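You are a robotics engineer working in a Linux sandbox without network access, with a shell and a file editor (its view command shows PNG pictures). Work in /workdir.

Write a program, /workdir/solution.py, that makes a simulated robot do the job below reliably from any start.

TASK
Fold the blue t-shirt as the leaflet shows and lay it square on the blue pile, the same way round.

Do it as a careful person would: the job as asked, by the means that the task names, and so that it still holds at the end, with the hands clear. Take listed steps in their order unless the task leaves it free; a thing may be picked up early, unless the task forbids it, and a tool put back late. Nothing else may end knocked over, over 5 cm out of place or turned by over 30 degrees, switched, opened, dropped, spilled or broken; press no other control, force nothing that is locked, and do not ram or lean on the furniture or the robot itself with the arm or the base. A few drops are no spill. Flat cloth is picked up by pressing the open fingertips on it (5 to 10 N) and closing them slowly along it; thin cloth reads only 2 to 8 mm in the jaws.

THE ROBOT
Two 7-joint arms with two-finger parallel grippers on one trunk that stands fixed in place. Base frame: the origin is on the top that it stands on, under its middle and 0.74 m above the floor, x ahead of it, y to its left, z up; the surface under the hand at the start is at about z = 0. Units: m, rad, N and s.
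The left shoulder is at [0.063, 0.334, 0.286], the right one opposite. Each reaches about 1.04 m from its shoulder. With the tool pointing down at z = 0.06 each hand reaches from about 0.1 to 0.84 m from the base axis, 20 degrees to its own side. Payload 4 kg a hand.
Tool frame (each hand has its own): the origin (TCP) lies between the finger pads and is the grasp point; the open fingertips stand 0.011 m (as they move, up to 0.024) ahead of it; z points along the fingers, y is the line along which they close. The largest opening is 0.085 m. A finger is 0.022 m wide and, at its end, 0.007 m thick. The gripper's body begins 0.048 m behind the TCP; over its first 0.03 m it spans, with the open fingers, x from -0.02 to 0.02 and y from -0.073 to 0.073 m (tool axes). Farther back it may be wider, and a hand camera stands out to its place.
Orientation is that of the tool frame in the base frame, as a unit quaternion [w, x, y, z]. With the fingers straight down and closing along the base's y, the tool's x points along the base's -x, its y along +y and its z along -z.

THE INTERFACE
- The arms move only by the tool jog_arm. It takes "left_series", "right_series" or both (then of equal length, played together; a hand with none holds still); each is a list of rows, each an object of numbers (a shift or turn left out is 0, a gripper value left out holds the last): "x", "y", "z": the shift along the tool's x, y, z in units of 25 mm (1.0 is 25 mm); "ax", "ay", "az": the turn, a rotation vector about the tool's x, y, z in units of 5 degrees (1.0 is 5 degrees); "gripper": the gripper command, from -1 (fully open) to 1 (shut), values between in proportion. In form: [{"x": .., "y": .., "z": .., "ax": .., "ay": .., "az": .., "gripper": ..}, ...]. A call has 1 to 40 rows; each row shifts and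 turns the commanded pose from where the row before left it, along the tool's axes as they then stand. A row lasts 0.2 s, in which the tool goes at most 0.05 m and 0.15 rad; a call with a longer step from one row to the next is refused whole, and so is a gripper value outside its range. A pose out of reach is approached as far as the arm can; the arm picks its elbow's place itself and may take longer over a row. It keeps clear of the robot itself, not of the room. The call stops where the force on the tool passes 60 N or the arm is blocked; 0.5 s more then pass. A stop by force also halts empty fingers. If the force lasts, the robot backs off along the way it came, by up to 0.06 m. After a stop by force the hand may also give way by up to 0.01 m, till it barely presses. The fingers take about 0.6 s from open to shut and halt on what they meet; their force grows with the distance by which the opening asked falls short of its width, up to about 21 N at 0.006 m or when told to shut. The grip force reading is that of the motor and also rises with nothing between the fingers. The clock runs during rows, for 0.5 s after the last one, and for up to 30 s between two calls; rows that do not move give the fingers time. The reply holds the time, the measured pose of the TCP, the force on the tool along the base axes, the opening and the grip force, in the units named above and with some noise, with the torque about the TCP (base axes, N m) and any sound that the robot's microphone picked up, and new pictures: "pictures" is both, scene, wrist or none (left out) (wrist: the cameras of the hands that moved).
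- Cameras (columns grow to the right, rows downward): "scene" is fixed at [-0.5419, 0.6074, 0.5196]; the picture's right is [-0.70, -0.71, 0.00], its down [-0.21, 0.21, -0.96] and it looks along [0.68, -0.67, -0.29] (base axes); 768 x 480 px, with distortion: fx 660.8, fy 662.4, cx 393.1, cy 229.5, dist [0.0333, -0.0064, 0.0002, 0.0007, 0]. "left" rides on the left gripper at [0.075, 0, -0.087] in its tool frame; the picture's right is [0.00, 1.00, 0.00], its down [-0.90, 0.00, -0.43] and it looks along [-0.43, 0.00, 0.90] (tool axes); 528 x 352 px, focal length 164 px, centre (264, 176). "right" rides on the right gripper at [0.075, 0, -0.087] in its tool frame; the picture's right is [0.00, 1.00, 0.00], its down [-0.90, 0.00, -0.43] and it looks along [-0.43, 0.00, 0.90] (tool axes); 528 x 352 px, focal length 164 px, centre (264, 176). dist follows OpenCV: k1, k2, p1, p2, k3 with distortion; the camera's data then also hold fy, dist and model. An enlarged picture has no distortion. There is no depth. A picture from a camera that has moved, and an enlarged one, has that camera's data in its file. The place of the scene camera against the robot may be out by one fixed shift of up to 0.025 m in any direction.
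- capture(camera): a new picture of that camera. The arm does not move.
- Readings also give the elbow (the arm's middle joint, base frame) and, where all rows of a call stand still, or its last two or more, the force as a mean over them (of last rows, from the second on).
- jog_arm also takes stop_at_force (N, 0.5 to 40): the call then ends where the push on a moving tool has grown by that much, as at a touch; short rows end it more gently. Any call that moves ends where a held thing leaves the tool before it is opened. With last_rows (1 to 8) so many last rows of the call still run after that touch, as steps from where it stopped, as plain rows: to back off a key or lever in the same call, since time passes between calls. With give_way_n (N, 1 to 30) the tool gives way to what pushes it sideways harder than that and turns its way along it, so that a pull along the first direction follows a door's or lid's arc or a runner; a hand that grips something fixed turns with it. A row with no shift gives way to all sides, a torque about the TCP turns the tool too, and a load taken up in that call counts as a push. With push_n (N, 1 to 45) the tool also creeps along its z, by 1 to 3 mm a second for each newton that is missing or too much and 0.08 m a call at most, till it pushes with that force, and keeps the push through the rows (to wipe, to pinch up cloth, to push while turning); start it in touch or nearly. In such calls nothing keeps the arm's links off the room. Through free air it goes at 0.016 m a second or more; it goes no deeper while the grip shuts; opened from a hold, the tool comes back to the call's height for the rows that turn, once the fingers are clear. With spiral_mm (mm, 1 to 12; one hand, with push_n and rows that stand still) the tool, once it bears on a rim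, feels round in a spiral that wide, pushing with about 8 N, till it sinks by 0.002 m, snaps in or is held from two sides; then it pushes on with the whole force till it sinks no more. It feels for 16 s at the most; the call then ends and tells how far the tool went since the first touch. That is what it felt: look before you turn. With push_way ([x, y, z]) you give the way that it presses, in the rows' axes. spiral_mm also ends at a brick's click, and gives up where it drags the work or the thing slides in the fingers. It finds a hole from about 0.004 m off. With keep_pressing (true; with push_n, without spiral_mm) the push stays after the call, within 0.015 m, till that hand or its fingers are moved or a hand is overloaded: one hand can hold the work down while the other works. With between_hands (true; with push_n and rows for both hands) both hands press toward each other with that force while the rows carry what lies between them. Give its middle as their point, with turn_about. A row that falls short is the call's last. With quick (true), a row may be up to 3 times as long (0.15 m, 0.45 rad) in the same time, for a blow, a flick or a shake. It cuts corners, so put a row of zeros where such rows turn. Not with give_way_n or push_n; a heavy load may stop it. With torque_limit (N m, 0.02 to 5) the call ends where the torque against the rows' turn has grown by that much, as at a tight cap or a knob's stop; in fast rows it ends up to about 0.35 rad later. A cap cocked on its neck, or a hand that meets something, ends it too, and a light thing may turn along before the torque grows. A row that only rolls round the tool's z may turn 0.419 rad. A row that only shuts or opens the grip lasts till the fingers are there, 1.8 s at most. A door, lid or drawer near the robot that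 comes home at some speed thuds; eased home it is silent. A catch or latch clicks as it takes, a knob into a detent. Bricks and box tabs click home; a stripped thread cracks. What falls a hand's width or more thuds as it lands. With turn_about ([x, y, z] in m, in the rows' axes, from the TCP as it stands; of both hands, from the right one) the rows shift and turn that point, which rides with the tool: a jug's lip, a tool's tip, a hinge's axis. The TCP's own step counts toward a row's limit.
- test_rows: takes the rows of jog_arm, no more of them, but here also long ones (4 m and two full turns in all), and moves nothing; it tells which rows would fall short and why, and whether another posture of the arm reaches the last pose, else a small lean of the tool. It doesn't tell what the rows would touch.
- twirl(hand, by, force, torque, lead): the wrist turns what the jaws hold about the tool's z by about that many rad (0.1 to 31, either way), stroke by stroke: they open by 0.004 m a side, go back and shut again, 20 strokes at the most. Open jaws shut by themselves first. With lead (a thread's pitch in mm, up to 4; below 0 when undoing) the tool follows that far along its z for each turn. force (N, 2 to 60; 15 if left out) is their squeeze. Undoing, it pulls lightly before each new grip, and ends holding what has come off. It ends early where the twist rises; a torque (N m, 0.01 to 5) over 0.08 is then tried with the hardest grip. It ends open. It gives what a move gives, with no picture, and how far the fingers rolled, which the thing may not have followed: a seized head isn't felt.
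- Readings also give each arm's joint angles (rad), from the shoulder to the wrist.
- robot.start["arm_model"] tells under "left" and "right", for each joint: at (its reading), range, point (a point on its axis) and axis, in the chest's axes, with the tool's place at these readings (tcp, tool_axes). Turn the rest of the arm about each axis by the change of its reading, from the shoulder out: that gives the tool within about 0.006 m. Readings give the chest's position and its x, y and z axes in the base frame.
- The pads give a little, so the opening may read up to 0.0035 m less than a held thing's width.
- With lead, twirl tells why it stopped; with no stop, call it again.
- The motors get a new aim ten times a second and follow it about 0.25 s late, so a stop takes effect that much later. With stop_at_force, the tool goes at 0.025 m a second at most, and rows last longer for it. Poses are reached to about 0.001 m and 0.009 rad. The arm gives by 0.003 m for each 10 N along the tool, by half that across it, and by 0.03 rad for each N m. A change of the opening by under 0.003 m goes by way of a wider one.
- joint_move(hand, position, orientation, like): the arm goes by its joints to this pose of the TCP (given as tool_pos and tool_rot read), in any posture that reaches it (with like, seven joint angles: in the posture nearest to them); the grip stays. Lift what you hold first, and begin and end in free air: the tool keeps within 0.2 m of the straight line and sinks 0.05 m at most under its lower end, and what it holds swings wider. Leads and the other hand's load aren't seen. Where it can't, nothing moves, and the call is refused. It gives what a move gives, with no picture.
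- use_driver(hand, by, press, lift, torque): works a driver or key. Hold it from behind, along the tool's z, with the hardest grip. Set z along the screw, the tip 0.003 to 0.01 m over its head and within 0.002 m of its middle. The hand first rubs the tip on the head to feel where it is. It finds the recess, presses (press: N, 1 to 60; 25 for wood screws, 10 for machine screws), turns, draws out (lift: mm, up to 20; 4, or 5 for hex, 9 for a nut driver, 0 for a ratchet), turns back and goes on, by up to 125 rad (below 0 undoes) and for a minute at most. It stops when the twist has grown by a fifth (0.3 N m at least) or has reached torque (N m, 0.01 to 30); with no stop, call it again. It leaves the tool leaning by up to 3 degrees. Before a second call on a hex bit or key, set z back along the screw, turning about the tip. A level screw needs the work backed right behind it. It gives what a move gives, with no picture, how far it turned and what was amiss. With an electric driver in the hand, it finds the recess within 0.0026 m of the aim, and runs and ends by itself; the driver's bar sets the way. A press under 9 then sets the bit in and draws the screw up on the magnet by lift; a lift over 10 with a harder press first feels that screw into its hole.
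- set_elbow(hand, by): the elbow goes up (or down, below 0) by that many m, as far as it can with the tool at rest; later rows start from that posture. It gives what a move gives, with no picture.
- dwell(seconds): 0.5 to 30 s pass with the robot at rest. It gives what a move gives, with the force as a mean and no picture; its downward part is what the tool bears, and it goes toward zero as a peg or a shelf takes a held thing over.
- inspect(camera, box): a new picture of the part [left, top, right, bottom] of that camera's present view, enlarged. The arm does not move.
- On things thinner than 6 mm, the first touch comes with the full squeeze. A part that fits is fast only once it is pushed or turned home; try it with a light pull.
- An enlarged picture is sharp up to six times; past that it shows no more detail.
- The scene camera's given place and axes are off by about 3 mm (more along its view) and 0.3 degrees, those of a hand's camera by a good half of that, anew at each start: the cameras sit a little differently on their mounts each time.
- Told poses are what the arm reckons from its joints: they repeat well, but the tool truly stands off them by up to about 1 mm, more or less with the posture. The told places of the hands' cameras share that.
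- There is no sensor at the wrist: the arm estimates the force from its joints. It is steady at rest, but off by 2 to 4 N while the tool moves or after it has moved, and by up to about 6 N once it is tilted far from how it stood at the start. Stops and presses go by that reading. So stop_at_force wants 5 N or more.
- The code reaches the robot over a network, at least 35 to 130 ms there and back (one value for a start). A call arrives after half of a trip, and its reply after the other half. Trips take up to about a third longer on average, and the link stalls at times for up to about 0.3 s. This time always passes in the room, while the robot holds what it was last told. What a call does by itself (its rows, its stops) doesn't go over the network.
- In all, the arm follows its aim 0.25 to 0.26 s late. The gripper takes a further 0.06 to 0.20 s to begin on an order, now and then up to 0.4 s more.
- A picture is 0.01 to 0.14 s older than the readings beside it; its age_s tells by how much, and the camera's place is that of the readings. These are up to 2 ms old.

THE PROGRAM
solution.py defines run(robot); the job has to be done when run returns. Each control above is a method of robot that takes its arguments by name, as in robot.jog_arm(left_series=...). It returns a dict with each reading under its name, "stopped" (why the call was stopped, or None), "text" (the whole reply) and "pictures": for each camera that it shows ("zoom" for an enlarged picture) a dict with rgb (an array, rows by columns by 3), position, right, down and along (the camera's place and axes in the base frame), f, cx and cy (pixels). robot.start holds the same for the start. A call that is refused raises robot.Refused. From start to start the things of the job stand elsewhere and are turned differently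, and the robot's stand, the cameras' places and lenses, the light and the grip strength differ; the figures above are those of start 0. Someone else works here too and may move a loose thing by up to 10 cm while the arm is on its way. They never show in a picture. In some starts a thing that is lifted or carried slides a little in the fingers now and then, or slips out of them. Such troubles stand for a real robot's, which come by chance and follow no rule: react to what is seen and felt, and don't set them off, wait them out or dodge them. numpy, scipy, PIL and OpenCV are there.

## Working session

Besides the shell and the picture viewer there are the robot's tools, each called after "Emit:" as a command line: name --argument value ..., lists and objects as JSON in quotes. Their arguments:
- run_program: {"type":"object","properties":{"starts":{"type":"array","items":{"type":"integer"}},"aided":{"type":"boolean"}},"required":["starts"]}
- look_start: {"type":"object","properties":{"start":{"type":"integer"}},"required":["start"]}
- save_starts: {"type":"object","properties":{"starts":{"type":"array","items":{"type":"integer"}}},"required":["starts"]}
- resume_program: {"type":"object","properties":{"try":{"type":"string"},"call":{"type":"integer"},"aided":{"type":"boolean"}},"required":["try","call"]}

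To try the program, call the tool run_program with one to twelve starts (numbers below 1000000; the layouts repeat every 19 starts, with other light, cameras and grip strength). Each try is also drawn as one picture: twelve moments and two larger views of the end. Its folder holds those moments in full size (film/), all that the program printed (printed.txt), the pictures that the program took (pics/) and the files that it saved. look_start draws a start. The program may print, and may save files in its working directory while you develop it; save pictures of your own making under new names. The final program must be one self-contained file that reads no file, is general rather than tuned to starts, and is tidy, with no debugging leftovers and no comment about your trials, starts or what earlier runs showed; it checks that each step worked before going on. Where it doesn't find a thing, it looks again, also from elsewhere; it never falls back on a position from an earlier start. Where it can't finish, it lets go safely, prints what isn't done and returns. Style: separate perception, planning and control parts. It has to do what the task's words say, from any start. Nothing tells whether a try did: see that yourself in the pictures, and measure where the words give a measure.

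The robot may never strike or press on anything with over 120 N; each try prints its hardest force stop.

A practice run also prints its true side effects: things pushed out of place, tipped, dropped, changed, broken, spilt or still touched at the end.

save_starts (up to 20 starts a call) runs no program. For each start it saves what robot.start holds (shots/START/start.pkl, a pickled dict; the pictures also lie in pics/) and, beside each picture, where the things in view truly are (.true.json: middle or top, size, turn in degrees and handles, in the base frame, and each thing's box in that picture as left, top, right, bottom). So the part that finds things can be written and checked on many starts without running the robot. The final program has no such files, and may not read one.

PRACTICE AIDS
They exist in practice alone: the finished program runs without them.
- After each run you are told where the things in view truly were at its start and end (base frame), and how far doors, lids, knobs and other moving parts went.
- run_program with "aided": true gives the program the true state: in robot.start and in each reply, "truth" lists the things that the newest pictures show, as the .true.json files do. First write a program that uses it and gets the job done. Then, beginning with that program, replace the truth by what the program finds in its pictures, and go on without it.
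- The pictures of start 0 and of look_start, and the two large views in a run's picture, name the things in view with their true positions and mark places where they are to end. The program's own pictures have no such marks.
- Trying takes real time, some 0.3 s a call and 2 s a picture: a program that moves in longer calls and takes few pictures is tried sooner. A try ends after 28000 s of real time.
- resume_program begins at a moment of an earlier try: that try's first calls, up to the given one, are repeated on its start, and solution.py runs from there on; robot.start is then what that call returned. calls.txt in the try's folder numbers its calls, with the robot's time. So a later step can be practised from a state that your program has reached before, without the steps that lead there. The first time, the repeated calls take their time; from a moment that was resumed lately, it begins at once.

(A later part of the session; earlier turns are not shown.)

Emit:
run_program --starts '[267,269,271,273,275,276,277,281,283,284,295,296]'

```text
start 267: the program ran to its end; ended at 635 s after 267 calls; force stops 0; side effects: none; picture: runs/040_start267/film.png
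truly, at the start (base frame, m): blue t-shirt middle [0.19, -0.152, 0.026], its own corners (two of the hem, then the upper outer ends) [[0.204, -0.139, 0.001], [0.137, -0.144, 0.001], [0.095, -0.148, 0.005], [0.285, -0.125, 0.001]], the middle of its top edge [0.087, -0.102, 0.001], 24% lying open; folded blue t-shirt middle [0.406, -0.399, 0.052], turned -58.0 degrees; folded blue t-shirt middle [0.42, -0.4, 0.031], turned -57.0 degrees; folded blue t-shirt middle [0.41, -0.397, 0.01], turned -60.0 degrees; leaflet middle [0.637, -0.228, 0.133], turned -44.0 degrees
truly, at the end (base frame, m): blue t-shirt middle [0.39, -0.405, 0.076], its own corners (two of the hem, then the upper outer ends) [[0.451, -0.32, 0.065], [0.5, -0.389, 0.072], [0.447, -0.406, 0.076], [0.385, -0.361, 0.077]], the middle of its top edge [0.475, -0.335, 0.064], 27% lying open; folded blue t-shirt middle [0.403, -0.402, 0.052], turned -55.0 degrees; folded blue t-shirt middle [0.417, -0.403, 0.031], turned -54.0 degrees
The shirt lies folded on the pile.

start 269: the program ran to its end; ended at 439 s after 179 calls; force stops 0; side effects: none; picture: runs/040_start269/film.png
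truly, at the start (base frame, m): blue t-shirt middle [0.137, -0.124, 0.026], its own corners (two of the hem, then the upper outer ends) [[0.153, -0.133, 0.001], [0.128, -0.071, 0.001], [0.111, -0.033, 0.005], [0.192, -0.206, 0.001]], the middle of its top edge [0.153, -0.01, 0.001], 24% lying open; leaflet middle [0.447, -0.425, 0.133], turned -97.0 degrees; folded blue t-shirt middle [0.061, -0.564, 0.052], turned -99.0 degrees; folded blue t-shirt middle [0.071, -0.574, 0.031], turned -98.0 degrees
truly, at the end (base frame, m): blue t-shirt middle [0.054, -0.565, 0.075], its own corners (two of the hem, then the upper outer ends) [[0.145, -0.543, 0.069], [0.152, -0.624, 0.074], [0.086, -0.634, 0.073], [0.09, -0.571, 0.075]], the middle of its top edge [0.161, -0.598, 0.064], 28% lying open; leaflet middle [0.447, -0.425, 0.133], turned -97.0 degrees
The shirt lies folded on the pile.

start 271: the program ran to its end; ended at 507 s after 217 calls; force stops 0; side effects: none; picture: runs/040_start271/film.png
truly, at the start (base frame, m): blue t-shirt middle [0.215, -0.159, 0.026], its own corners (two of the hem, then the upper outer ends) [[0.23, -0.148, 0.001], [0.164, -0.141, 0.001], [0.122, -0.138, 0.005], [0.313, -0.149, 0.001]], the middle of its top edge [0.122, -0.091, 0.001], 24% lying open; folded blue t-shirt middle [0.399, -0.437, 0.052], turned -44.0 degrees; folded blue t-shirt middle [0.408, -0.428, 0.031], turned -43.0 degrees; folded blue t-shirt middle [0.4, -0.432, 0.01], turned -45.0 degrees; leaflet middle [0.679, -0.307, 0.133], turned -35.0 degrees
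truly, at the end (base frame, m): blue t-shirt middle [0.392, -0.442, 0.075], its own corners (two of the hem, then the upper outer ends) [[0.427, -0.365, 0.071], [0.5, -0.415, 0.068], [0.472, -0.435, 0.073], [0.379, -0.37, 0.078]], the middle of its top edge [0.458, -0.348, 0.064], 27% lying open; folded blue t-shirt middle [0.399, -0.437, 0.052], turned -44.0 degrees; folded blue t-shirt middle [0.408, -0.428, 0.031], turned -43.0 degrees
The shirt lies folded on the pile.

start 273: the program ran to its end; ended at 382 s after 161 calls; force stops 0; side effects: none; picture: runs/040_start273/film.png
truly, at the start (base frame, m): blue t-shirt middle [0.242, -0.038, 0.026], its own corners (two of the hem, then the upper outer ends) [[0.26, -0.043, 0.001], [0.22, 0.011, 0.001], [0.195, 0.044, 0.005], [0.315, -0.105, 0.001]], the middle of its top edge [0.23, 0.076, 0.001], 24% lying open; leaflet middle [0.466, -0.44, 0.133], turned -97.0 degrees; folded blue t-shirt middle [0.132, -0.539, 0.052], turned -75.0 degrees; folded blue t-shirt middle [0.143, -0.536, 0.031], turned -74.0 degrees
truly, at the end (base frame, m): blue t-shirt middle [0.125, -0.54, 0.075], its own corners (two of the hem, then the upper outer ends) [[0.199, -0.471, 0.072], [0.236, -0.577, 0.072], [0.165, -0.584, 0.085], [0.136, -0.505, 0.078]], the middle of its top edge [0.236, -0.516, 0.064], 29% lying open; leaflet middle [0.466, -0.44, 0.133], turned -97.0 degrees; folded blue t-shirt middle [0.131, -0.539, 0.052], turned -75.0 degrees
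The shirt lies folded on the pile.

start 275: the program ran to its end; ended at 1341 s after 624 calls; force stops 0; side effects: none; picture: runs/040_start275/film.png
truly, at the start (base frame, m): blue t-shirt middle [0.121, -0.162, 0.026], its own corners (two of the hem, then the upper outer ends) [[0.137, -0.152, 0.001], [0.071, -0.144, 0.001], [0.029, -0.139, 0.005], [0.22, -0.154, 0.001]], the middle of its top edge [0.029, -0.092, 0.001], 24% lying open; folded blue t-shirt middle [0.455, -0.523, 0.052], turned -60.0 degrees; folded blue t-shirt middle [0.467, -0.524, 0.031], turned -58.0 degrees; folded blue t-shirt middle [0.458, -0.521, 0.01], turned -61.0 degrees; leaflet middle [0.597, -0.17, 0.133], turned -36.0 degrees
truly, at the end (base frame, m): blue t-shirt middle [0.287, -0.254, 0.004], its own corners (two of the hem, then the upper outer ends) [[0.034, -0.148, 0.011], [0.294, 0.023, 0.007], [0.542, -0.231, 0.01], [0.184, -0.437, 0.001]], the middle of its top edge [0.388, -0.415, 0.002], 95% lying open; folded blue t-shirt middle [0.448, -0.479, 0.052], turned -77.0 degrees; folded blue t-shirt middle [0.453, -0.484, 0.031], turned -77.0 degrees
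Beginning again, because the pile is nowhere to be seen.
Beginning again, because the shirt will not lie flat.
Not finished: the shirt is not folded and laid on the pile (the shirt will not lie flat).

start 276: the program ran to its end; ended at 670 s after 269 calls; force stops 0; side effects: none; picture: runs/040_start276/film.png
truly, at the start (base frame, m): blue t-shirt middle [0.145, -0.066, 0.026], its own corners (two of the hem, then the upper outer ends) [[0.164, -0.065, 0.001], [0.11, -0.026, 0.001], [0.075, -0.002, 0.005], [0.235, -0.106, 0.001]], the middle of its top edge [0.098, 0.039, 0.001], 24% lying open; leaflet middle [0.422, -0.421, 0.133], turned -74.0 degrees; folded blue t-shirt middle [0.079, -0.586, 0.052], turned -108.0 degrees; folded blue t-shirt middle [0.087, -0.594, 0.031], turned -107.0 degrees
truly, at the end (base frame, m): blue t-shirt middle [0.069, -0.571, 0.075], its own corners (two of the hem, then the upper outer ends) [[0.16, -0.524, 0.069], [0.165, -0.635, 0.068], [0.088, -0.645, 0.074], [0.097, -0.519, 0.071]], the middle of its top edge [0.181, -0.593, 0.064], 28% lying open; leaflet middle [0.422, -0.421, 0.133], turned -74.0 degrees
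truly, parts that move: order box lid flap turns from 90 (shut) to 0 (open) degrees: 0 at the start, 0 to 0 on the way, 0 at the end
The shirt lies folded on the pile.

start 277: the program ran to its end; ended at 458 s after 189 calls; force stops 0; side effects: none; picture: runs/040_start277/film.png
truly, at the start (base frame, m): blue t-shirt middle [0.193, -0.165, 0.026], its own corners (two of the hem, then the upper outer ends) [[0.21, -0.174, 0.001], [0.183, -0.112, 0.001], [0.165, -0.074, 0.005], [0.25, -0.245, 0.001]], the middle of its top edge [0.206, -0.051, 0.001], 24% lying open; leaflet middle [0.387, -0.605, 0.133], turned -89.0 degrees; folded blue t-shirt middle [0.086, -0.551, 0.052], turned -109.0 degrees
truly, at the end (base frame, m): blue t-shirt middle [0.075, -0.545, 0.076], its own corners (two of the hem, then the upper outer ends) [[0.172, -0.527, 0.071], [0.14, -0.631, 0.07], [0.101, -0.628, 0.076], [0.115, -0.512, 0.084]], the middle of its top edge [0.181, -0.595, 0.064], 28% lying open; leaflet middle [0.387, -0.605, 0.133], turned -89.0 degrees
The shirt lies folded on the pile.

start 281: the program ran to its end; ended at 512 s after 214 calls; force stops 0; side effects: none; picture: runs/040_start281/film.png
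truly, at the start (base frame, m): blue t-shirt middle [0.223, -0.116, 0.026], its own corners (two of the hem, then the upper outer ends) [[0.239, -0.106, 0.001], [0.173, -0.099, 0.001], [0.131, -0.094, 0.005], [0.321, -0.108, 0.001]], the middle of its top edge [0.131, -0.047, 0.001], 24% lying open; folded blue t-shirt middle [0.391, -0.494, 0.052], turned -28.0 degrees; folded blue t-shirt middle [0.397, -0.485, 0.031], turned -27.0 degrees; folded blue t-shirt middle [0.389, -0.486, 0.01], turned -29.0 degrees
truly, at the end (base frame, m): blue t-shirt middle [0.384, -0.499, 0.076], its own corners (two of the hem, then the upper outer ends) [[0.383, -0.407, 0.069], [0.449, -0.436, 0.068], [0.456, -0.479, 0.072], [0.362, -0.467, 0.078]], the middle of its top edge [0.437, -0.395, 0.065], 27% lying open; folded blue t-shirt middle [0.391, -0.494, 0.052], turned -28.0 degrees; folded blue t-shirt middle [0.397, -0.485, 0.031], turned -27.0 degrees; folded blue t-shirt middle [0.389, -0.486, 0.01], turned -29.0 degrees
The shirt lies folded on the pile.

start 283: the program ran to its end; ended at 1064 s after 476 calls; force stops 0; side effects: none; picture: runs/040_start283/film.png
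truly, at the start (base frame, m): blue t-shirt middle [0.21, -0.113, 0.026], its own corners (two of the hem, then the upper outer ends) [[0.228, -0.106, 0.001], [0.164, -0.087, 0.001], [0.123, -0.075, 0.005], [0.308, -0.122, 0.001]], the middle of its top edge [0.132, -0.029, 0.001], 24% lying open; folded blue t-shirt middle [0.363, -0.46, 0.052], turned -54.0 degrees; folded blue t-shirt middle [0.377, -0.46, 0.031], turned -53.0 degrees; folded blue t-shirt middle [0.369, -0.46, 0.01], turned -56.0 degrees; leaflet middle [0.702, -0.292, 0.133], turned -41.0 degrees
truly, at the end (base frame, m): blue t-shirt middle [0.357, -0.474, 0.075], its own corners (two of the hem, then the upper outer ends) [[0.402, -0.377, 0.069], [0.469, -0.457, 0.07], [0.448, -0.475, 0.072], [0.362, -0.451, 0.081]], the middle of its top edge [0.44, -0.413, 0.064], 27% lying open; folded blue t-shirt middle [0.364, -0.461, 0.052], turned -55.0 degrees; folded blue t-shirt middle [0.377, -0.46, 0.031], turned -53.0 degrees; folded blue t-shirt middle [0.369, -0.46, 0.01], turned -56.0 degrees
Beginning again, because the shirt will not lie flat.
The shirt lies folded on the pile.

start 284: the program ran to its end; ended at 1105 s after 485 calls; force stops 0; side effects: none; picture: runs/040_start284/film.png
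truly, at the start (base frame, m): blue t-shirt middle [0.223, -0.147, 0.026], its own corners (two of the hem, then the upper outer ends) [[0.242, -0.143, 0.001], [0.182, -0.113, 0.001], [0.144, -0.095, 0.005], [0.319, -0.173, 0.001]], the middle of its top edge [0.161, -0.051, 0.001], 24% lying open; folded blue t-shirt middle [0.464, -0.579, 0.052], turned -46.0 degrees; folded blue t-shirt middle [0.473, -0.572, 0.031], turned -45.0 degrees; folded blue t-shirt middle [0.466, -0.575, 0.01], turned -47.0 degrees; leaflet middle [0.682, -0.337, 0.133], turned -39.0 degrees
truly, at the end (base frame, m): blue t-shirt middle [0.454, -0.588, 0.076], its own corners (two of the hem, then the upper outer ends) [[0.472, -0.491, 0.075], [0.566, -0.546, 0.069], [0.52, -0.555, 0.073], [0.423, -0.534, 0.075]], the middle of its top edge [0.522, -0.505, 0.064], 27% lying open; folded blue t-shirt middle [0.464, -0.581, 0.052], turned -46.0 degrees; folded blue t-shirt middle [0.473, -0.574, 0.031], turned -45.0 degrees
Beginning again, because the folded shirt is not square.
The shirt lies folded on the pile.

start 295: the program ran to its end; ended at 558 s after 234 calls; force stops 0; side effects: none; picture: runs/040_start295/film.png
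truly, at the start (base frame, m): blue t-shirt middle [0.145, -0.066, 0.026], its own corners (two of the hem, then the upper outer ends) [[0.164, -0.065, 0.001], [0.11, -0.026, 0.001], [0.075, -0.002, 0.005], [0.235, -0.106, 0.001]], the middle of its top edge [0.098, 0.039, 0.001], 24% lying open; leaflet middle [0.422, -0.421, 0.133], turned -74.0 degrees; folded blue t-shirt middle [0.079, -0.586, 0.052], turned -108.0 degrees; folded blue t-shirt middle [0.087, -0.594, 0.031], turned -107.0 degrees; folded blue t-shirt middle [0.082, -0.585, 0.01], turned -109.0 degrees
truly, at the end (base frame, m): blue t-shirt middle [0.07, -0.579, 0.074], its own corners (two of the hem, then the upper outer ends) [[0.17, -0.533, 0.072], [0.153, -0.648, 0.067], [0.1, -0.662, 0.074], [0.112, -0.598, 0.067]], the middle of its top edge [0.181, -0.61, 0.064], 29% lying open; leaflet middle [0.422, -0.421, 0.133], turned -74.0 degrees
The shirt lies folded on the pile.

start 296: the program ran to its end; ended at 438 s after 182 calls; force stops 0; side effects: none; picture: runs/040_start296/film.png
truly, at the start (base frame, m): blue t-shirt middle [0.193, -0.165, 0.026], its own corners (two of the hem, then the upper outer ends) [[0.21, -0.174, 0.001], [0.183, -0.112, 0.001], [0.165, -0.074, 0.005], [0.25, -0.245, 0.001]], the middle of its top edge [0.206, -0.051, 0.001], 24% lying open; leaflet middle [0.387, -0.605, 0.133], turned -89.0 degrees; folded blue t-shirt middle [0.086, -0.551, 0.052], turned -109.0 degrees; folded blue t-shirt middle [0.094, -0.558, 0.031], turned -108.0 degrees
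truly, at the end (base frame, m): blue t-shirt middle [0.079, -0.541, 0.075], its own corners (two of the hem, then the upper outer ends) [[0.186, -0.494, 0.071], [0.158, -0.614, 0.068], [0.121, -0.613, 0.073], [0.115, -0.501, 0.076]], the middle of its top edge [0.187, -0.584, 0.064], 27% lying open; leaflet middle [0.387, -0.605, 0.133], turned -89.0 degrees
The shirt lies folded on the pile.
```

```bash
cd /workdir && python dev/meas.py 040; ls runs | tail -15
```

```text
267 299 edges(collar,crease,left,right) [-7. 11. 13. -3.] size-pile [-4. 12.] fill 0.87 box 4 print 4 [-26.  14.]
269 204 edges(collar,crease,left,right) [ 8. -1.  1.  9.] size-pile [ 3. 11.] fill 0.86 box 3 print -2 [-6. -6.]
271 246 edges(collar,crease,left,right) [6. 2. 3. 0.] size-pile [6. 4.] fill 0.84 box 2 print 3 [-2.  6.]
273 186 edges(collar,crease,left,right) [-2. -2.  9.  6.] size-pile [-5. 15.] fill 0.88 box 1 print -1 [-5.  5.]
275 157 edges(collar,crease,left,right) [ -4.  -9. 179. -10.] size-pile [-20. 171.] fill 0.77 box -3 print 2 [-16.   1.]
276 302 edges(collar,crease,left,right) [-1. 20. 13. -8.] size-pile [ 5. 11.] fill 0.84 box 8 print 5 [-12.   5.]
277 215 edges(collar,crease,left,right) [-2.  8.  9. 11.] size-pile [3. 9.] fill 0.87 box -4 print -3 [-6. -3.]
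281 242 edges(collar,crease,left,right) [ 9. -1.  4. -5.] size-pile [ 6. -1.] fill 0.87 box 1 print 1 [ 4. -7.]
283 518 edges(collar,crease,left,right) [-12.  10.   5.   4.] size-pile [-3.  9.] fill 0.86 box 1 print 2 [-12.  -3.]
284 526 edges(collar,crease,left,right) [-4.  6.  9. -1.] size-pile [-8. 10.] fill 0.88 box 6 print 3 [-3. -3.]
295 263 edges(collar,crease,left,right) [ 2.  9. 20. -2.] size-pile [ 3. 18.] fill 0.86 box 4 print 5 [-7. -7.]
296 208 edges(collar,crease,left,right) [-2.  7. 10. -6.] size-pile [3. 4.] fill 0.87 box 2 print 4 [-7. -1.]
039_start18
039_start5
039_start8
040_start267
040_start269
040_start271
040_start273
040_start275
040_start276
040_start277
040_start281
040_start283
040_start284
040_start295
040_start296
```

```bash
cd /workdir && wc -l src/* && cat src/f_job.py
```

```text
   136 src/a_geometry.py
   189 src/b1_room.py
   221 src/b2_shirt.py
   245 src/c_arms.py
   604 src/d_strokes.py
   338 src/e_control.py
   282 src/f_job.py
  2015 total
# ======================================================================================================================
# The job
# ======================================================================================================================

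ROUNDS, LAYS = 7, 10
# After so many seconds the shirt is not spread again.
PATIENCE = 1300
# Further views for what is not found at once: the hand, and the lean of its wrist in degrees.
GLANCES = (('right', (-25, 0)), ('left', (-25, 0)), ('right', (0, 25)), ('left', (0, -25)))


class Job:
    def __init__(self, robot):
        self.body = Body(robot)
        self.room, self.planner, self.handler = self.body.room, self.body.planner, Handler(self.body)
        self.place = self.stage = self.cloth = self.collar_angle = self.packet = None
        self.left_at, self.on_pile = (), False
        self.leniency = 1.

    @property
    def out_of_time(self):
        return self.body.reading['clock'] > PATIENCE

    # Looking

    def survey(self):
        """Finds the leaflet, the walls and the pile, and chooses where to fold."""
        body, room = self.body, self.room
        pictures = [body.robot.start['pictures'][hand] for hand in HANDS]
        body.play({hand: [(raised(position, .4), rotation), (REST[hand][0], rotation)]
                   for hand, (position, rotation) in body.aims.items()}, .2)
        body.rest()
        pictures += [body.picture(hand) for hand in HANDS]
        glances = list(GLANCES)
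        while True:
            room.leaflet = find_leaflet(pictures)
            sightings = [(picture, pile) for picture in pictures if (pile := find_pile(picture))]
            if room.leaflet and sightings:
                break
            if not glances:
                raise Trouble('the leaflet or the pile is nowhere to be seen')
            pictures.append(self.glance(*glances.pop(0)))
        room.pile, room.walls = sightings[-1][1], find_walls(pictures, room.leaflet)
        picture = self.over_pile()
        if pile := find_pile(picture):
            room.pile = find_pile(picture, pile_height(sightings + [(picture, pile)]) + .003) or pile
        outward = room.pile.frame.origin - body.arms['right'].shoulder[:2]
        spot = room.pile.frame.origin + unit(outward) * np.clip(.3 - length(outward), 0, .06)
        log('GUESS', room.pile.top)  #D
        room.pile.top = body.feel_top('right', spot, room.pile.top)
        log('TOP', room.pile.top * 1000)  #D
        self.place = choose_place(self.planner)
        keep('room', pics=pictures + [picture], state=(room.walls, *[(f.origin, f.angle) for f in (room.leaflet, room.pile.frame, self.place)], room.pile.size, room.pile.top))  #D

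    def glance(self, hand, lean):
        """A picture from a resting hand, taken with its wrist leant over by so many degrees."""
        position, rotation = self.body.aims[hand]
        self.body.play({hand: [(position - .05 * UP, turn(raised(left_of(np.array(lean) * DEG), 0.)) @ rotation)]})
        picture = self.body.picture(hand)
        self.body.play({hand: [(position, rotation)]})
        return picture

    def over_pile(self):
        """A picture of the pile from straight above."""
        middle = self.room.pile.frame.origin
        outward = unit(middle - self.body.arms['right'].shoulder[:2])
        over = raised(middle - .06 * outward, .33), tool_frame(bearing(outward))
        self.body.travel(self.body.reaching(dict(REST, right=over)))
        return self.body.close_up('right', raised(middle, self.room.pile.top), .19)

    def find_on_table(self):
        """Tells whether the shirt is found on the table, with the left hand's camera or else with the right one's."""
        self.body.rest()
        for hand in HANDS:
            if cloth := find_cloth(self.body.picture(hand), self.room):
                picture = self.body.close_up(hand, raised(cloth.middle, 0.), length(cloth.outline - cloth.middle).max() + .01)
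                keep('look', pic=picture)  #D
                self.cloth = find_cloth(picture, self.room) or cloth
                return True
        return False

    def look(self):
        if self.find_on_table():
            return
        for glance in GLANCES:
            if cloth := find_cloth(self.glance(*glance), self.room):
                self.cloth = cloth
                return
        raise Trouble('the shirt is nowhere to be seen')

    def see(self, folded=()):
        shirt = find_shirt(self.cloth, folded, self.collar_angle)
        self.collar_angle = shirt.frame.angle
        return shirt

    def attempt(self, make_plan):
        """Plans a stroke on the table and plays it; anew, after another look, if the hands miss the cloth."""
        for tries_left in (3, 2, 1, 0):
            try:
                plan = self.handler.perform(make_plan(), self.cloth)
                self.collar_angle = plan.stroke.collar_angle(plan.settings, self.collar_angle)
                self.left_at = [plan.poses[hand][-3][0][:2] for hand in plan.pinches]
                return plan.stroke
            except Missed:
                log('MISSED', _tb.format_exc().splitlines()[-1])  #D
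                if not tries_left:
                    raise
                self.handler.let_go()
                self.look()

    # The leaflet's steps

    def spread(self):
        """Lays the shirt out again and again till it lies flat, face down, in its place.

        A lay by the hem opens the top and the sleeves. One by the shoulders lets the front and the back fall into line.
        """
        def lay():
            seen = self.see()
            by_hem, by_shoulders = hem_lays(seen, self.place), shoulder_lays(seen, self.place, self.stage, self.room)
            if shoulders_first:
                strokes = by_shoulders + by_hem
            elif seen.shoulders_show and done[-2:] != [ShoulderLay] * 2:
                strokes = by_hem + by_shoulders
            else:
                strokes = by_hem
            return (next((plan for plan in map(self.planner.plan, strokes) if plan.price < 110), None)
                    or plan_shake(self.planner, self.cloth, self.stage, self.left_at))

        done = []
        while True:
            shirt = self.see()
            body, top = np.array(shirt.unevenness()) / (self.leniency + .12 * max(done.count(HemLay) - 2, 0))
            turned, shifted = wrap(shirt.frame.angle - self.place.angle), length(shirt.frame.origin - self.place.origin)
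            log('SHIRT', 'hem' * bool(shirt.hem_shows), 'up' * bool(shirt.face_up), 'area %.3f' % self.cloth.area, shifted, round(turned / DEG), np.round(shirt.faults, 1))  #D
            laid = done[-1:] == [HemLay] and not shirt.face_up
            if laid and max(body, top, abs(turned) / (9 * DEG), shifted / .035) < 1:
                return
            if len(done) == LAYS or self.out_of_time:
                raise Trouble('the shirt will not lie flat')
            shoulders_first = laid and (body > 1 or done[-2:] == [HemLay] * 2)
            done.append(type(self.attempt(lay)))
            self.look()

    def fold_side(self, side, folded):
        """Folds in a side with its sleeve, and then whatever still sticks out there."""
        def fold():
            shirt = self.see(folded)
            return self.planner.plan(side_fold(shirt.frame, shirt.length, side, self.cloth.edge))

        def outermost():
            local = self.see(folded + (side,)).frame.local(self.cloth.outline)
            return local[np.argmax(side * local[:, 1] - half_width(np.maximum(local[:, 0], .15)))]

        def tuck_in():
            return self.planner.plan(tuck(self.see(folded + (side,)).frame, *outermost()))

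        for make_plan in (fold, tuck_in, tuck_in):
            self.attempt(make_plan)
            self.look()
            log('SIDE', outermost())  #D
            s, w = outermost()
            if side * w < half_width(max(s, .15)) + .017 * self.leniency:
                return
        raise Trouble('a side sticks out')

    def fold_hem(self):
        def fold():
            shirt = self.see((1, -1))
            surplus = np.array([shirt.width(s, half_width(s)) - 2 * half_width(s) for s in np.linspace(.03, .37, 5)])
            log('STRIP', shirt.length, surplus)  #D
            if max(np.abs(surplus + .008).max(), SHIRT_LENGTH - shirt.length) > .028 * self.leniency:
                raise Trouble('the sides are not folded straight')
            return self.planner.plan(hem_fold(shirt.frame, shirt.length, self.cloth.edge))

        self.attempt(fold)
        self.look()

    def turn_over(self):
        def lay():
            self.packet = Pile(*box_round(self.cloth.outline, self.collar_angle), 0.)
            unfilled = 1 - self.cloth.area / self.packet.size.prod()
            log('PACKET', self.packet.size, 'unfilled', unfilled)  #D
            if max(np.abs(self.packet.size - self.room.pile.size - .014).max() / .024, unfilled / .15) > self.leniency:
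                raise Trouble('the folded shirt is not square')
            return self.planner.plan(TurnOver(self.packet, self.room.pile, self.cloth.edge))

        self.find_pile_again()
        self.attempt(lay)

    def find_pile_again(self):
        """Looks whether the pile still is where it was, and follows it if not."""
        for _ in range(3):
            old = self.room.pile
            pile = find_pile(self.over_pile(), old.top) or find_pile(self.body.picture('right'), old.top)
            if pile:
                self.room.pile = pile
                log('PILE', old.frame.local(pile.frame.origin), wrap(pile.frame.angle - old.frame.angle) / DEG, pile.size)  #D
                if length(pile.frame.origin - old.frame.origin) < .02:
                    return
        raise Trouble('the pile is nowhere to be seen')

    def square_up(self):
        """Looks at the shirt on the pile and draws it into line if need be."""
        pile = self.room.pile
        for tries_left in (3, 2, 1, 0):
            frame, jutting = self.look_on_pile()
            off = max(length(frame.origin - pile.frame.origin) / .013, abs(wrap(frame.angle - pile.frame.angle)) / (7 * DEG))
            stroke = square_up(frame, self.packet, pile)
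            if off < 1 or not stroke or not tries_left:
                break
            self.try_on_pile(stroke)
        if off > 1.9 or jutting > .028:
            raise Trouble('the shirt does not lie square')

    def take_back(self):
        """Brings a shirt that lies badly on the pile back to the table."""
        if not any(self.try_on_pile(take_back(self.look_on_pile()[0], self.room.pile, place))
                   for place in (self.stage, self.place) * 2):
            raise Trouble('the shirt cannot be taken off again')
        self.on_pile = False

    def look_on_pile(self):
        picture = self.over_pile()
        keep('final', pics=[picture, self.body.picture('scene')])  #D
        return find_on_pile(picture, self.room.pile, self.packet) or (self.room.pile.frame, math.inf)

    def try_on_pile(self, stroke):
        """Tells whether the hands got hold of the shirt on the pile for a stroke."""
        try:
            self.handler.perform(self.planner.plan(stroke))
        except Missed:
            log('MISSED', _tb.format_exc().splitlines()[-1])  #D
            self.handler.let_go()
            return False
        return True

    def fold(self):
        self.look()
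        self.stage = self.stage or choose_stage(self.planner, self.cloth, self.place)
        self.spread()
        self.fold_side(1, ())
        self.fold_side(-1, (1,))
        self.fold_hem()
        self.turn_over()
        self.on_pile = True
        self.square_up()

    def do(self):
        """Takes the leaflet's steps; where one goes wrong, it begins again with the first."""
        self.survey()
        for rounds_left in reversed(range(ROUNDS)):
            try:
                if self.on_pile:
                    self.take_back()
                return self.fold()
            except Trouble as trouble:
                log('TROUBLE', _tb.format_exc().splitlines()[-1])  #D
                if not rounds_left or self.out_of_time:
                    raise
                print(f'Beginning again, because {trouble}.')
                self.handler.let_go()
                self.leniency, self.collar_angle = self.leniency + .08, None
                if self.packet:
                    self.on_pile = not self.find_on_table() or self.cloth.area < .02


def run(robot):
    job = Job(robot)
    _S['job'] = job  #D
    try:
        job.do()
        print('The shirt lies folded on the pile.')
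        log('DONE')  #D
    except (Trouble, robot.Refused) as trouble:
        undone = 'lies on the pile, but not neatly' if job.on_pile else 'is not folded and laid on the pile'
        print(f'Not finished: the shirt {undone} ({trouble}).')
        log('FAILED', trouble)  #D
        with contextlib.suppress(Trouble, robot.Refused):
            job.handler.let_go()
    with contextlib.suppress(Trouble, robot.Refused):
        job.body.rest()
```

View /workdir/pics/m.png

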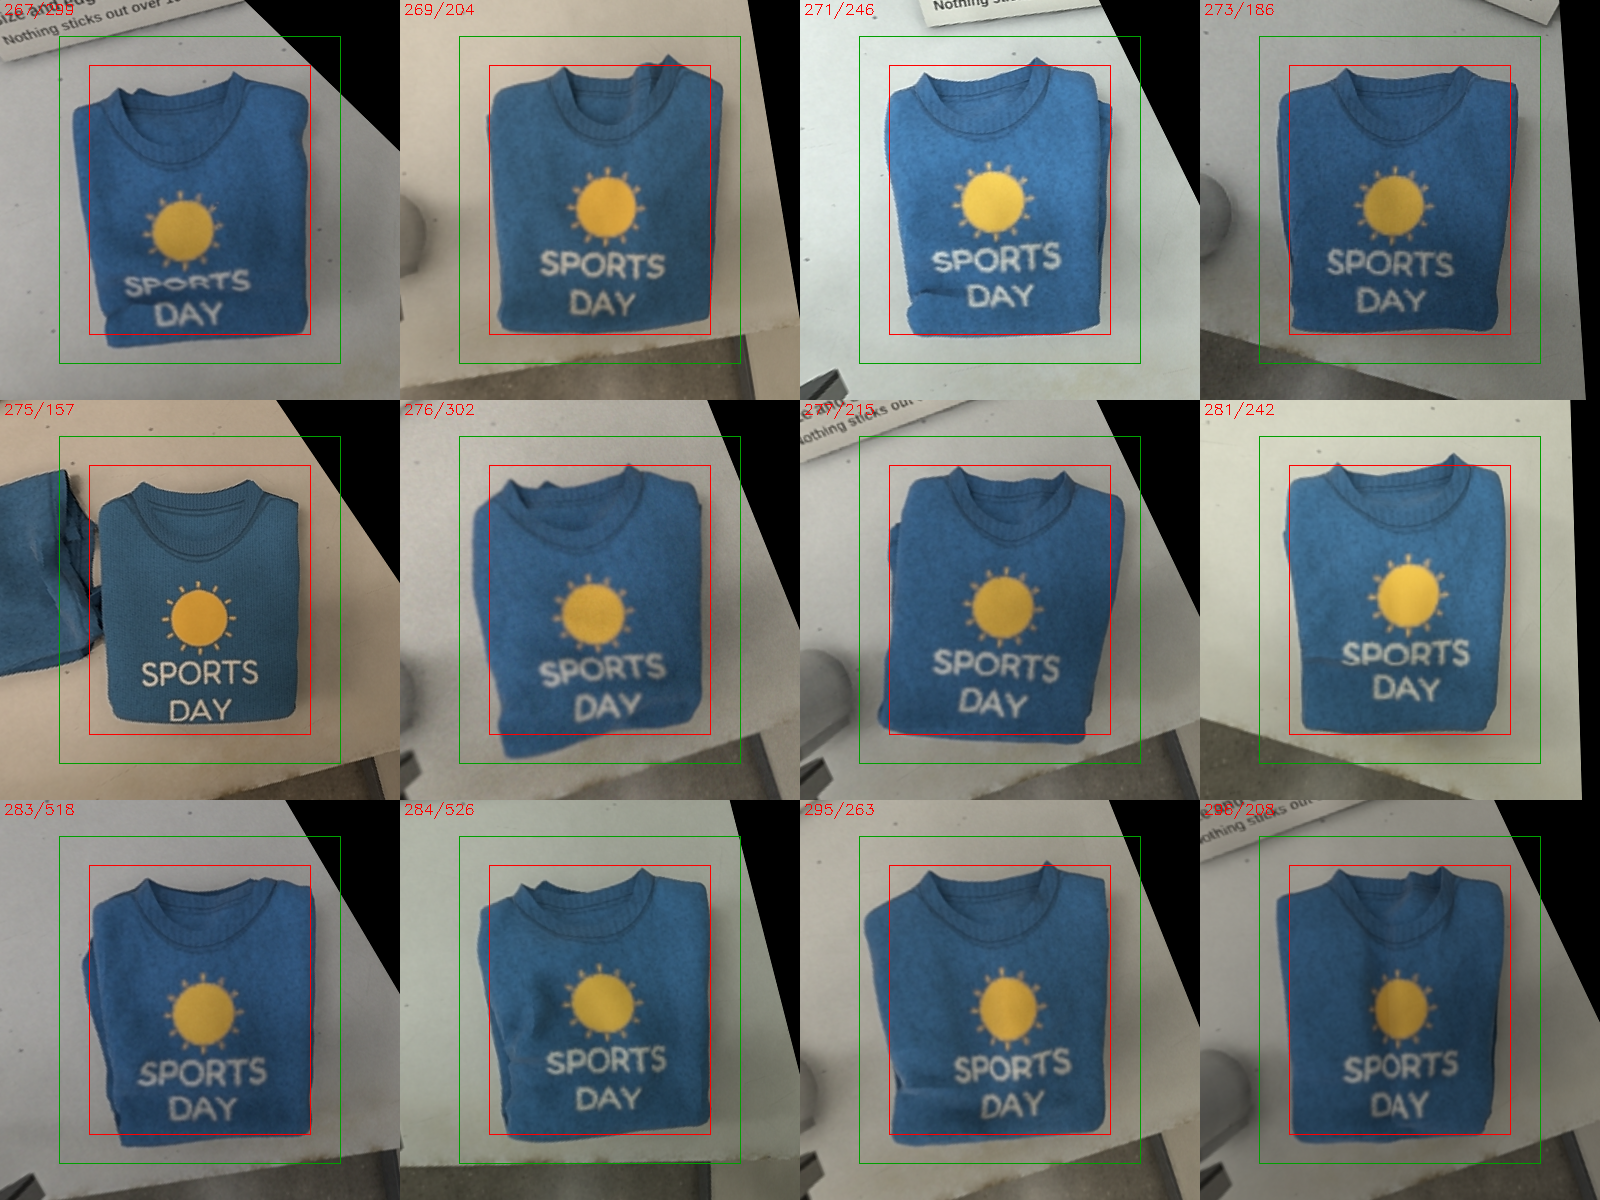

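```bash
cd /workdir && cat dev/sum.py | head -30; python dev/sum.py 040_start275 | cut -c1-200; ls runs/040_start275 | head -50; ls runs/040_start275/pics | tail -40 | grep png
```

```text
# compact story of each run: python dev/sum.py RUNPREFIX...
import sys,glob,re
for p in sys.argv[1:]:
  for f in sorted(glob.glob('/workdir/runs/%s*/log.txt'%p)):
    out=[];n=''
    for l in open(f):
        m=re.match(r'\[(\d+) t(\d+) r(\d+)\] (.*)',l)
        if not m: continue
        c,t,r,x=m.groups(); w=x.split()
        if not w: continue
        mm=lambda s:re.sub(r'-?\d*\.\d+',lambda k:str(round(float(k.group())*1000)),s).replace(' ','')
        if w[0]=='KEEP' and w[2] in('look','final'): out.append('#'+w[1])
        elif w[0]=='PLAN': out.append('%s(%d,%s)'%({'Fold':'F','ShoulderLay':'So'}.get(w[1],w[1][:2]),float(w[3]),w[5][1:]))
        elif w[0]=='SHIRT':
            fl=eval(x[x.rindex('['):]); k=max(range(6),key=lambda i:fl[i]); out.append(('h' if 'hem' in w else '')+('u' if 'up' in w else '')+'LCWHSR'[k]+str(fl[k]) if 'hem' in w else 'a'+w[w.index('area')+1][2:])
        elif w[0] in('SIDE','STRIP','PACKET'): out.append(w[0][:2]+mm(x[len(w[0]):].replace('unfilled','u')))
        elif w[0]=='GRIP': out.append('g'+''.join(map(str,eval(mm(x[5:])))))
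        elif w[0]=='ONPILE': out.append('ON'+mm(x[6:x.index('sun')].replace('beyond','b')))
        elif w[0] in('MISSED','TROUBLE','FAILED','CRASH'): out.append('<%s@%s %s>'%(w[0][:4],c,x.split(': ')[-1][-38:]))
        elif w[0] in('REPOSTURE','REFUSED'): out.append(w[0][:3])
        elif w[0]=='|' and ('stopped' in x or 'reach' in x or 'leant' in x): out.append('<@%s %s>'%(c,'slip' if 'left the tool' in x else x[x.index('(')+1:][:60] if 'reach' in x else x[5:90]))
        elif w[0] in('DONE','END'): out.append(w[0]+(' r'+r if w[0]=='END' else ''))
        elif w[0].isupper() and w[0] not in('KEEP','PILE') and len(w[0])>3: out.append(mm(x))
    print(f.split('/')[-2][9:]+':',' '.join(out))
275: GUESS58 #2 a034 Sh(20,.04) g33 #6 hR5.8 He(27,.21) g22 #10 hC0.2 F(0,.06) g24 #14 SI[111,83] F(1,.02) g22 #18 SI[150,-89] ST435[2,-1,-6,-9,-9] F(46,.32) g33 #22 <TROU@135 the pile is nowhere to b
001_room.pkl
002_look.pkl
003_hover.pkl
004_hover.pkl
005_held.pkl
006_look.pkl
007_hover.pkl
008_hover.pkl
009_held.pkl
010_look.pkl
011_hover.pkl
012_hover.pkl
013_held.pkl
014_look.pkl
015_hover.pkl
016_hover.pkl
017_held.pkl
018_look.pkl
019_hover.pkl
020_hover.pkl
021_held.pkl
022_look.pkl
023_look.pkl
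024_hover.pkl
025_hover.pkl
026_held.pkl
027_look.pkl
028_hover.pkl
029_hover.pkl
030_held.pkl
031_look.pkl
032_hover.pkl
033_hover.pkl
034_held.pkl
035_look.pkl
036_hover.pkl
037_hover.pkl
038_held.pkl
039_look.pkl
040_hover.pkl
041_hover.pkl
042_held.pkl
043_look.pkl
044_hover.pkl
045_hover.pkl
046_held.pkl
047_look.pkl
048_hover.pkl
049_hover.pkl
050_held.pkl
613_right.png
614_left.png
620_left.png
621_zoom.png
627_left.png
628_left.png
629_right.png
630_right.png
638_left.png
639_right.png
646_left.png
647_zoom.png
652_left.png
653_left.png
654_right.png
655_right.png
663_left.png
664_right.png
672_left.png
673_zoom.png
```

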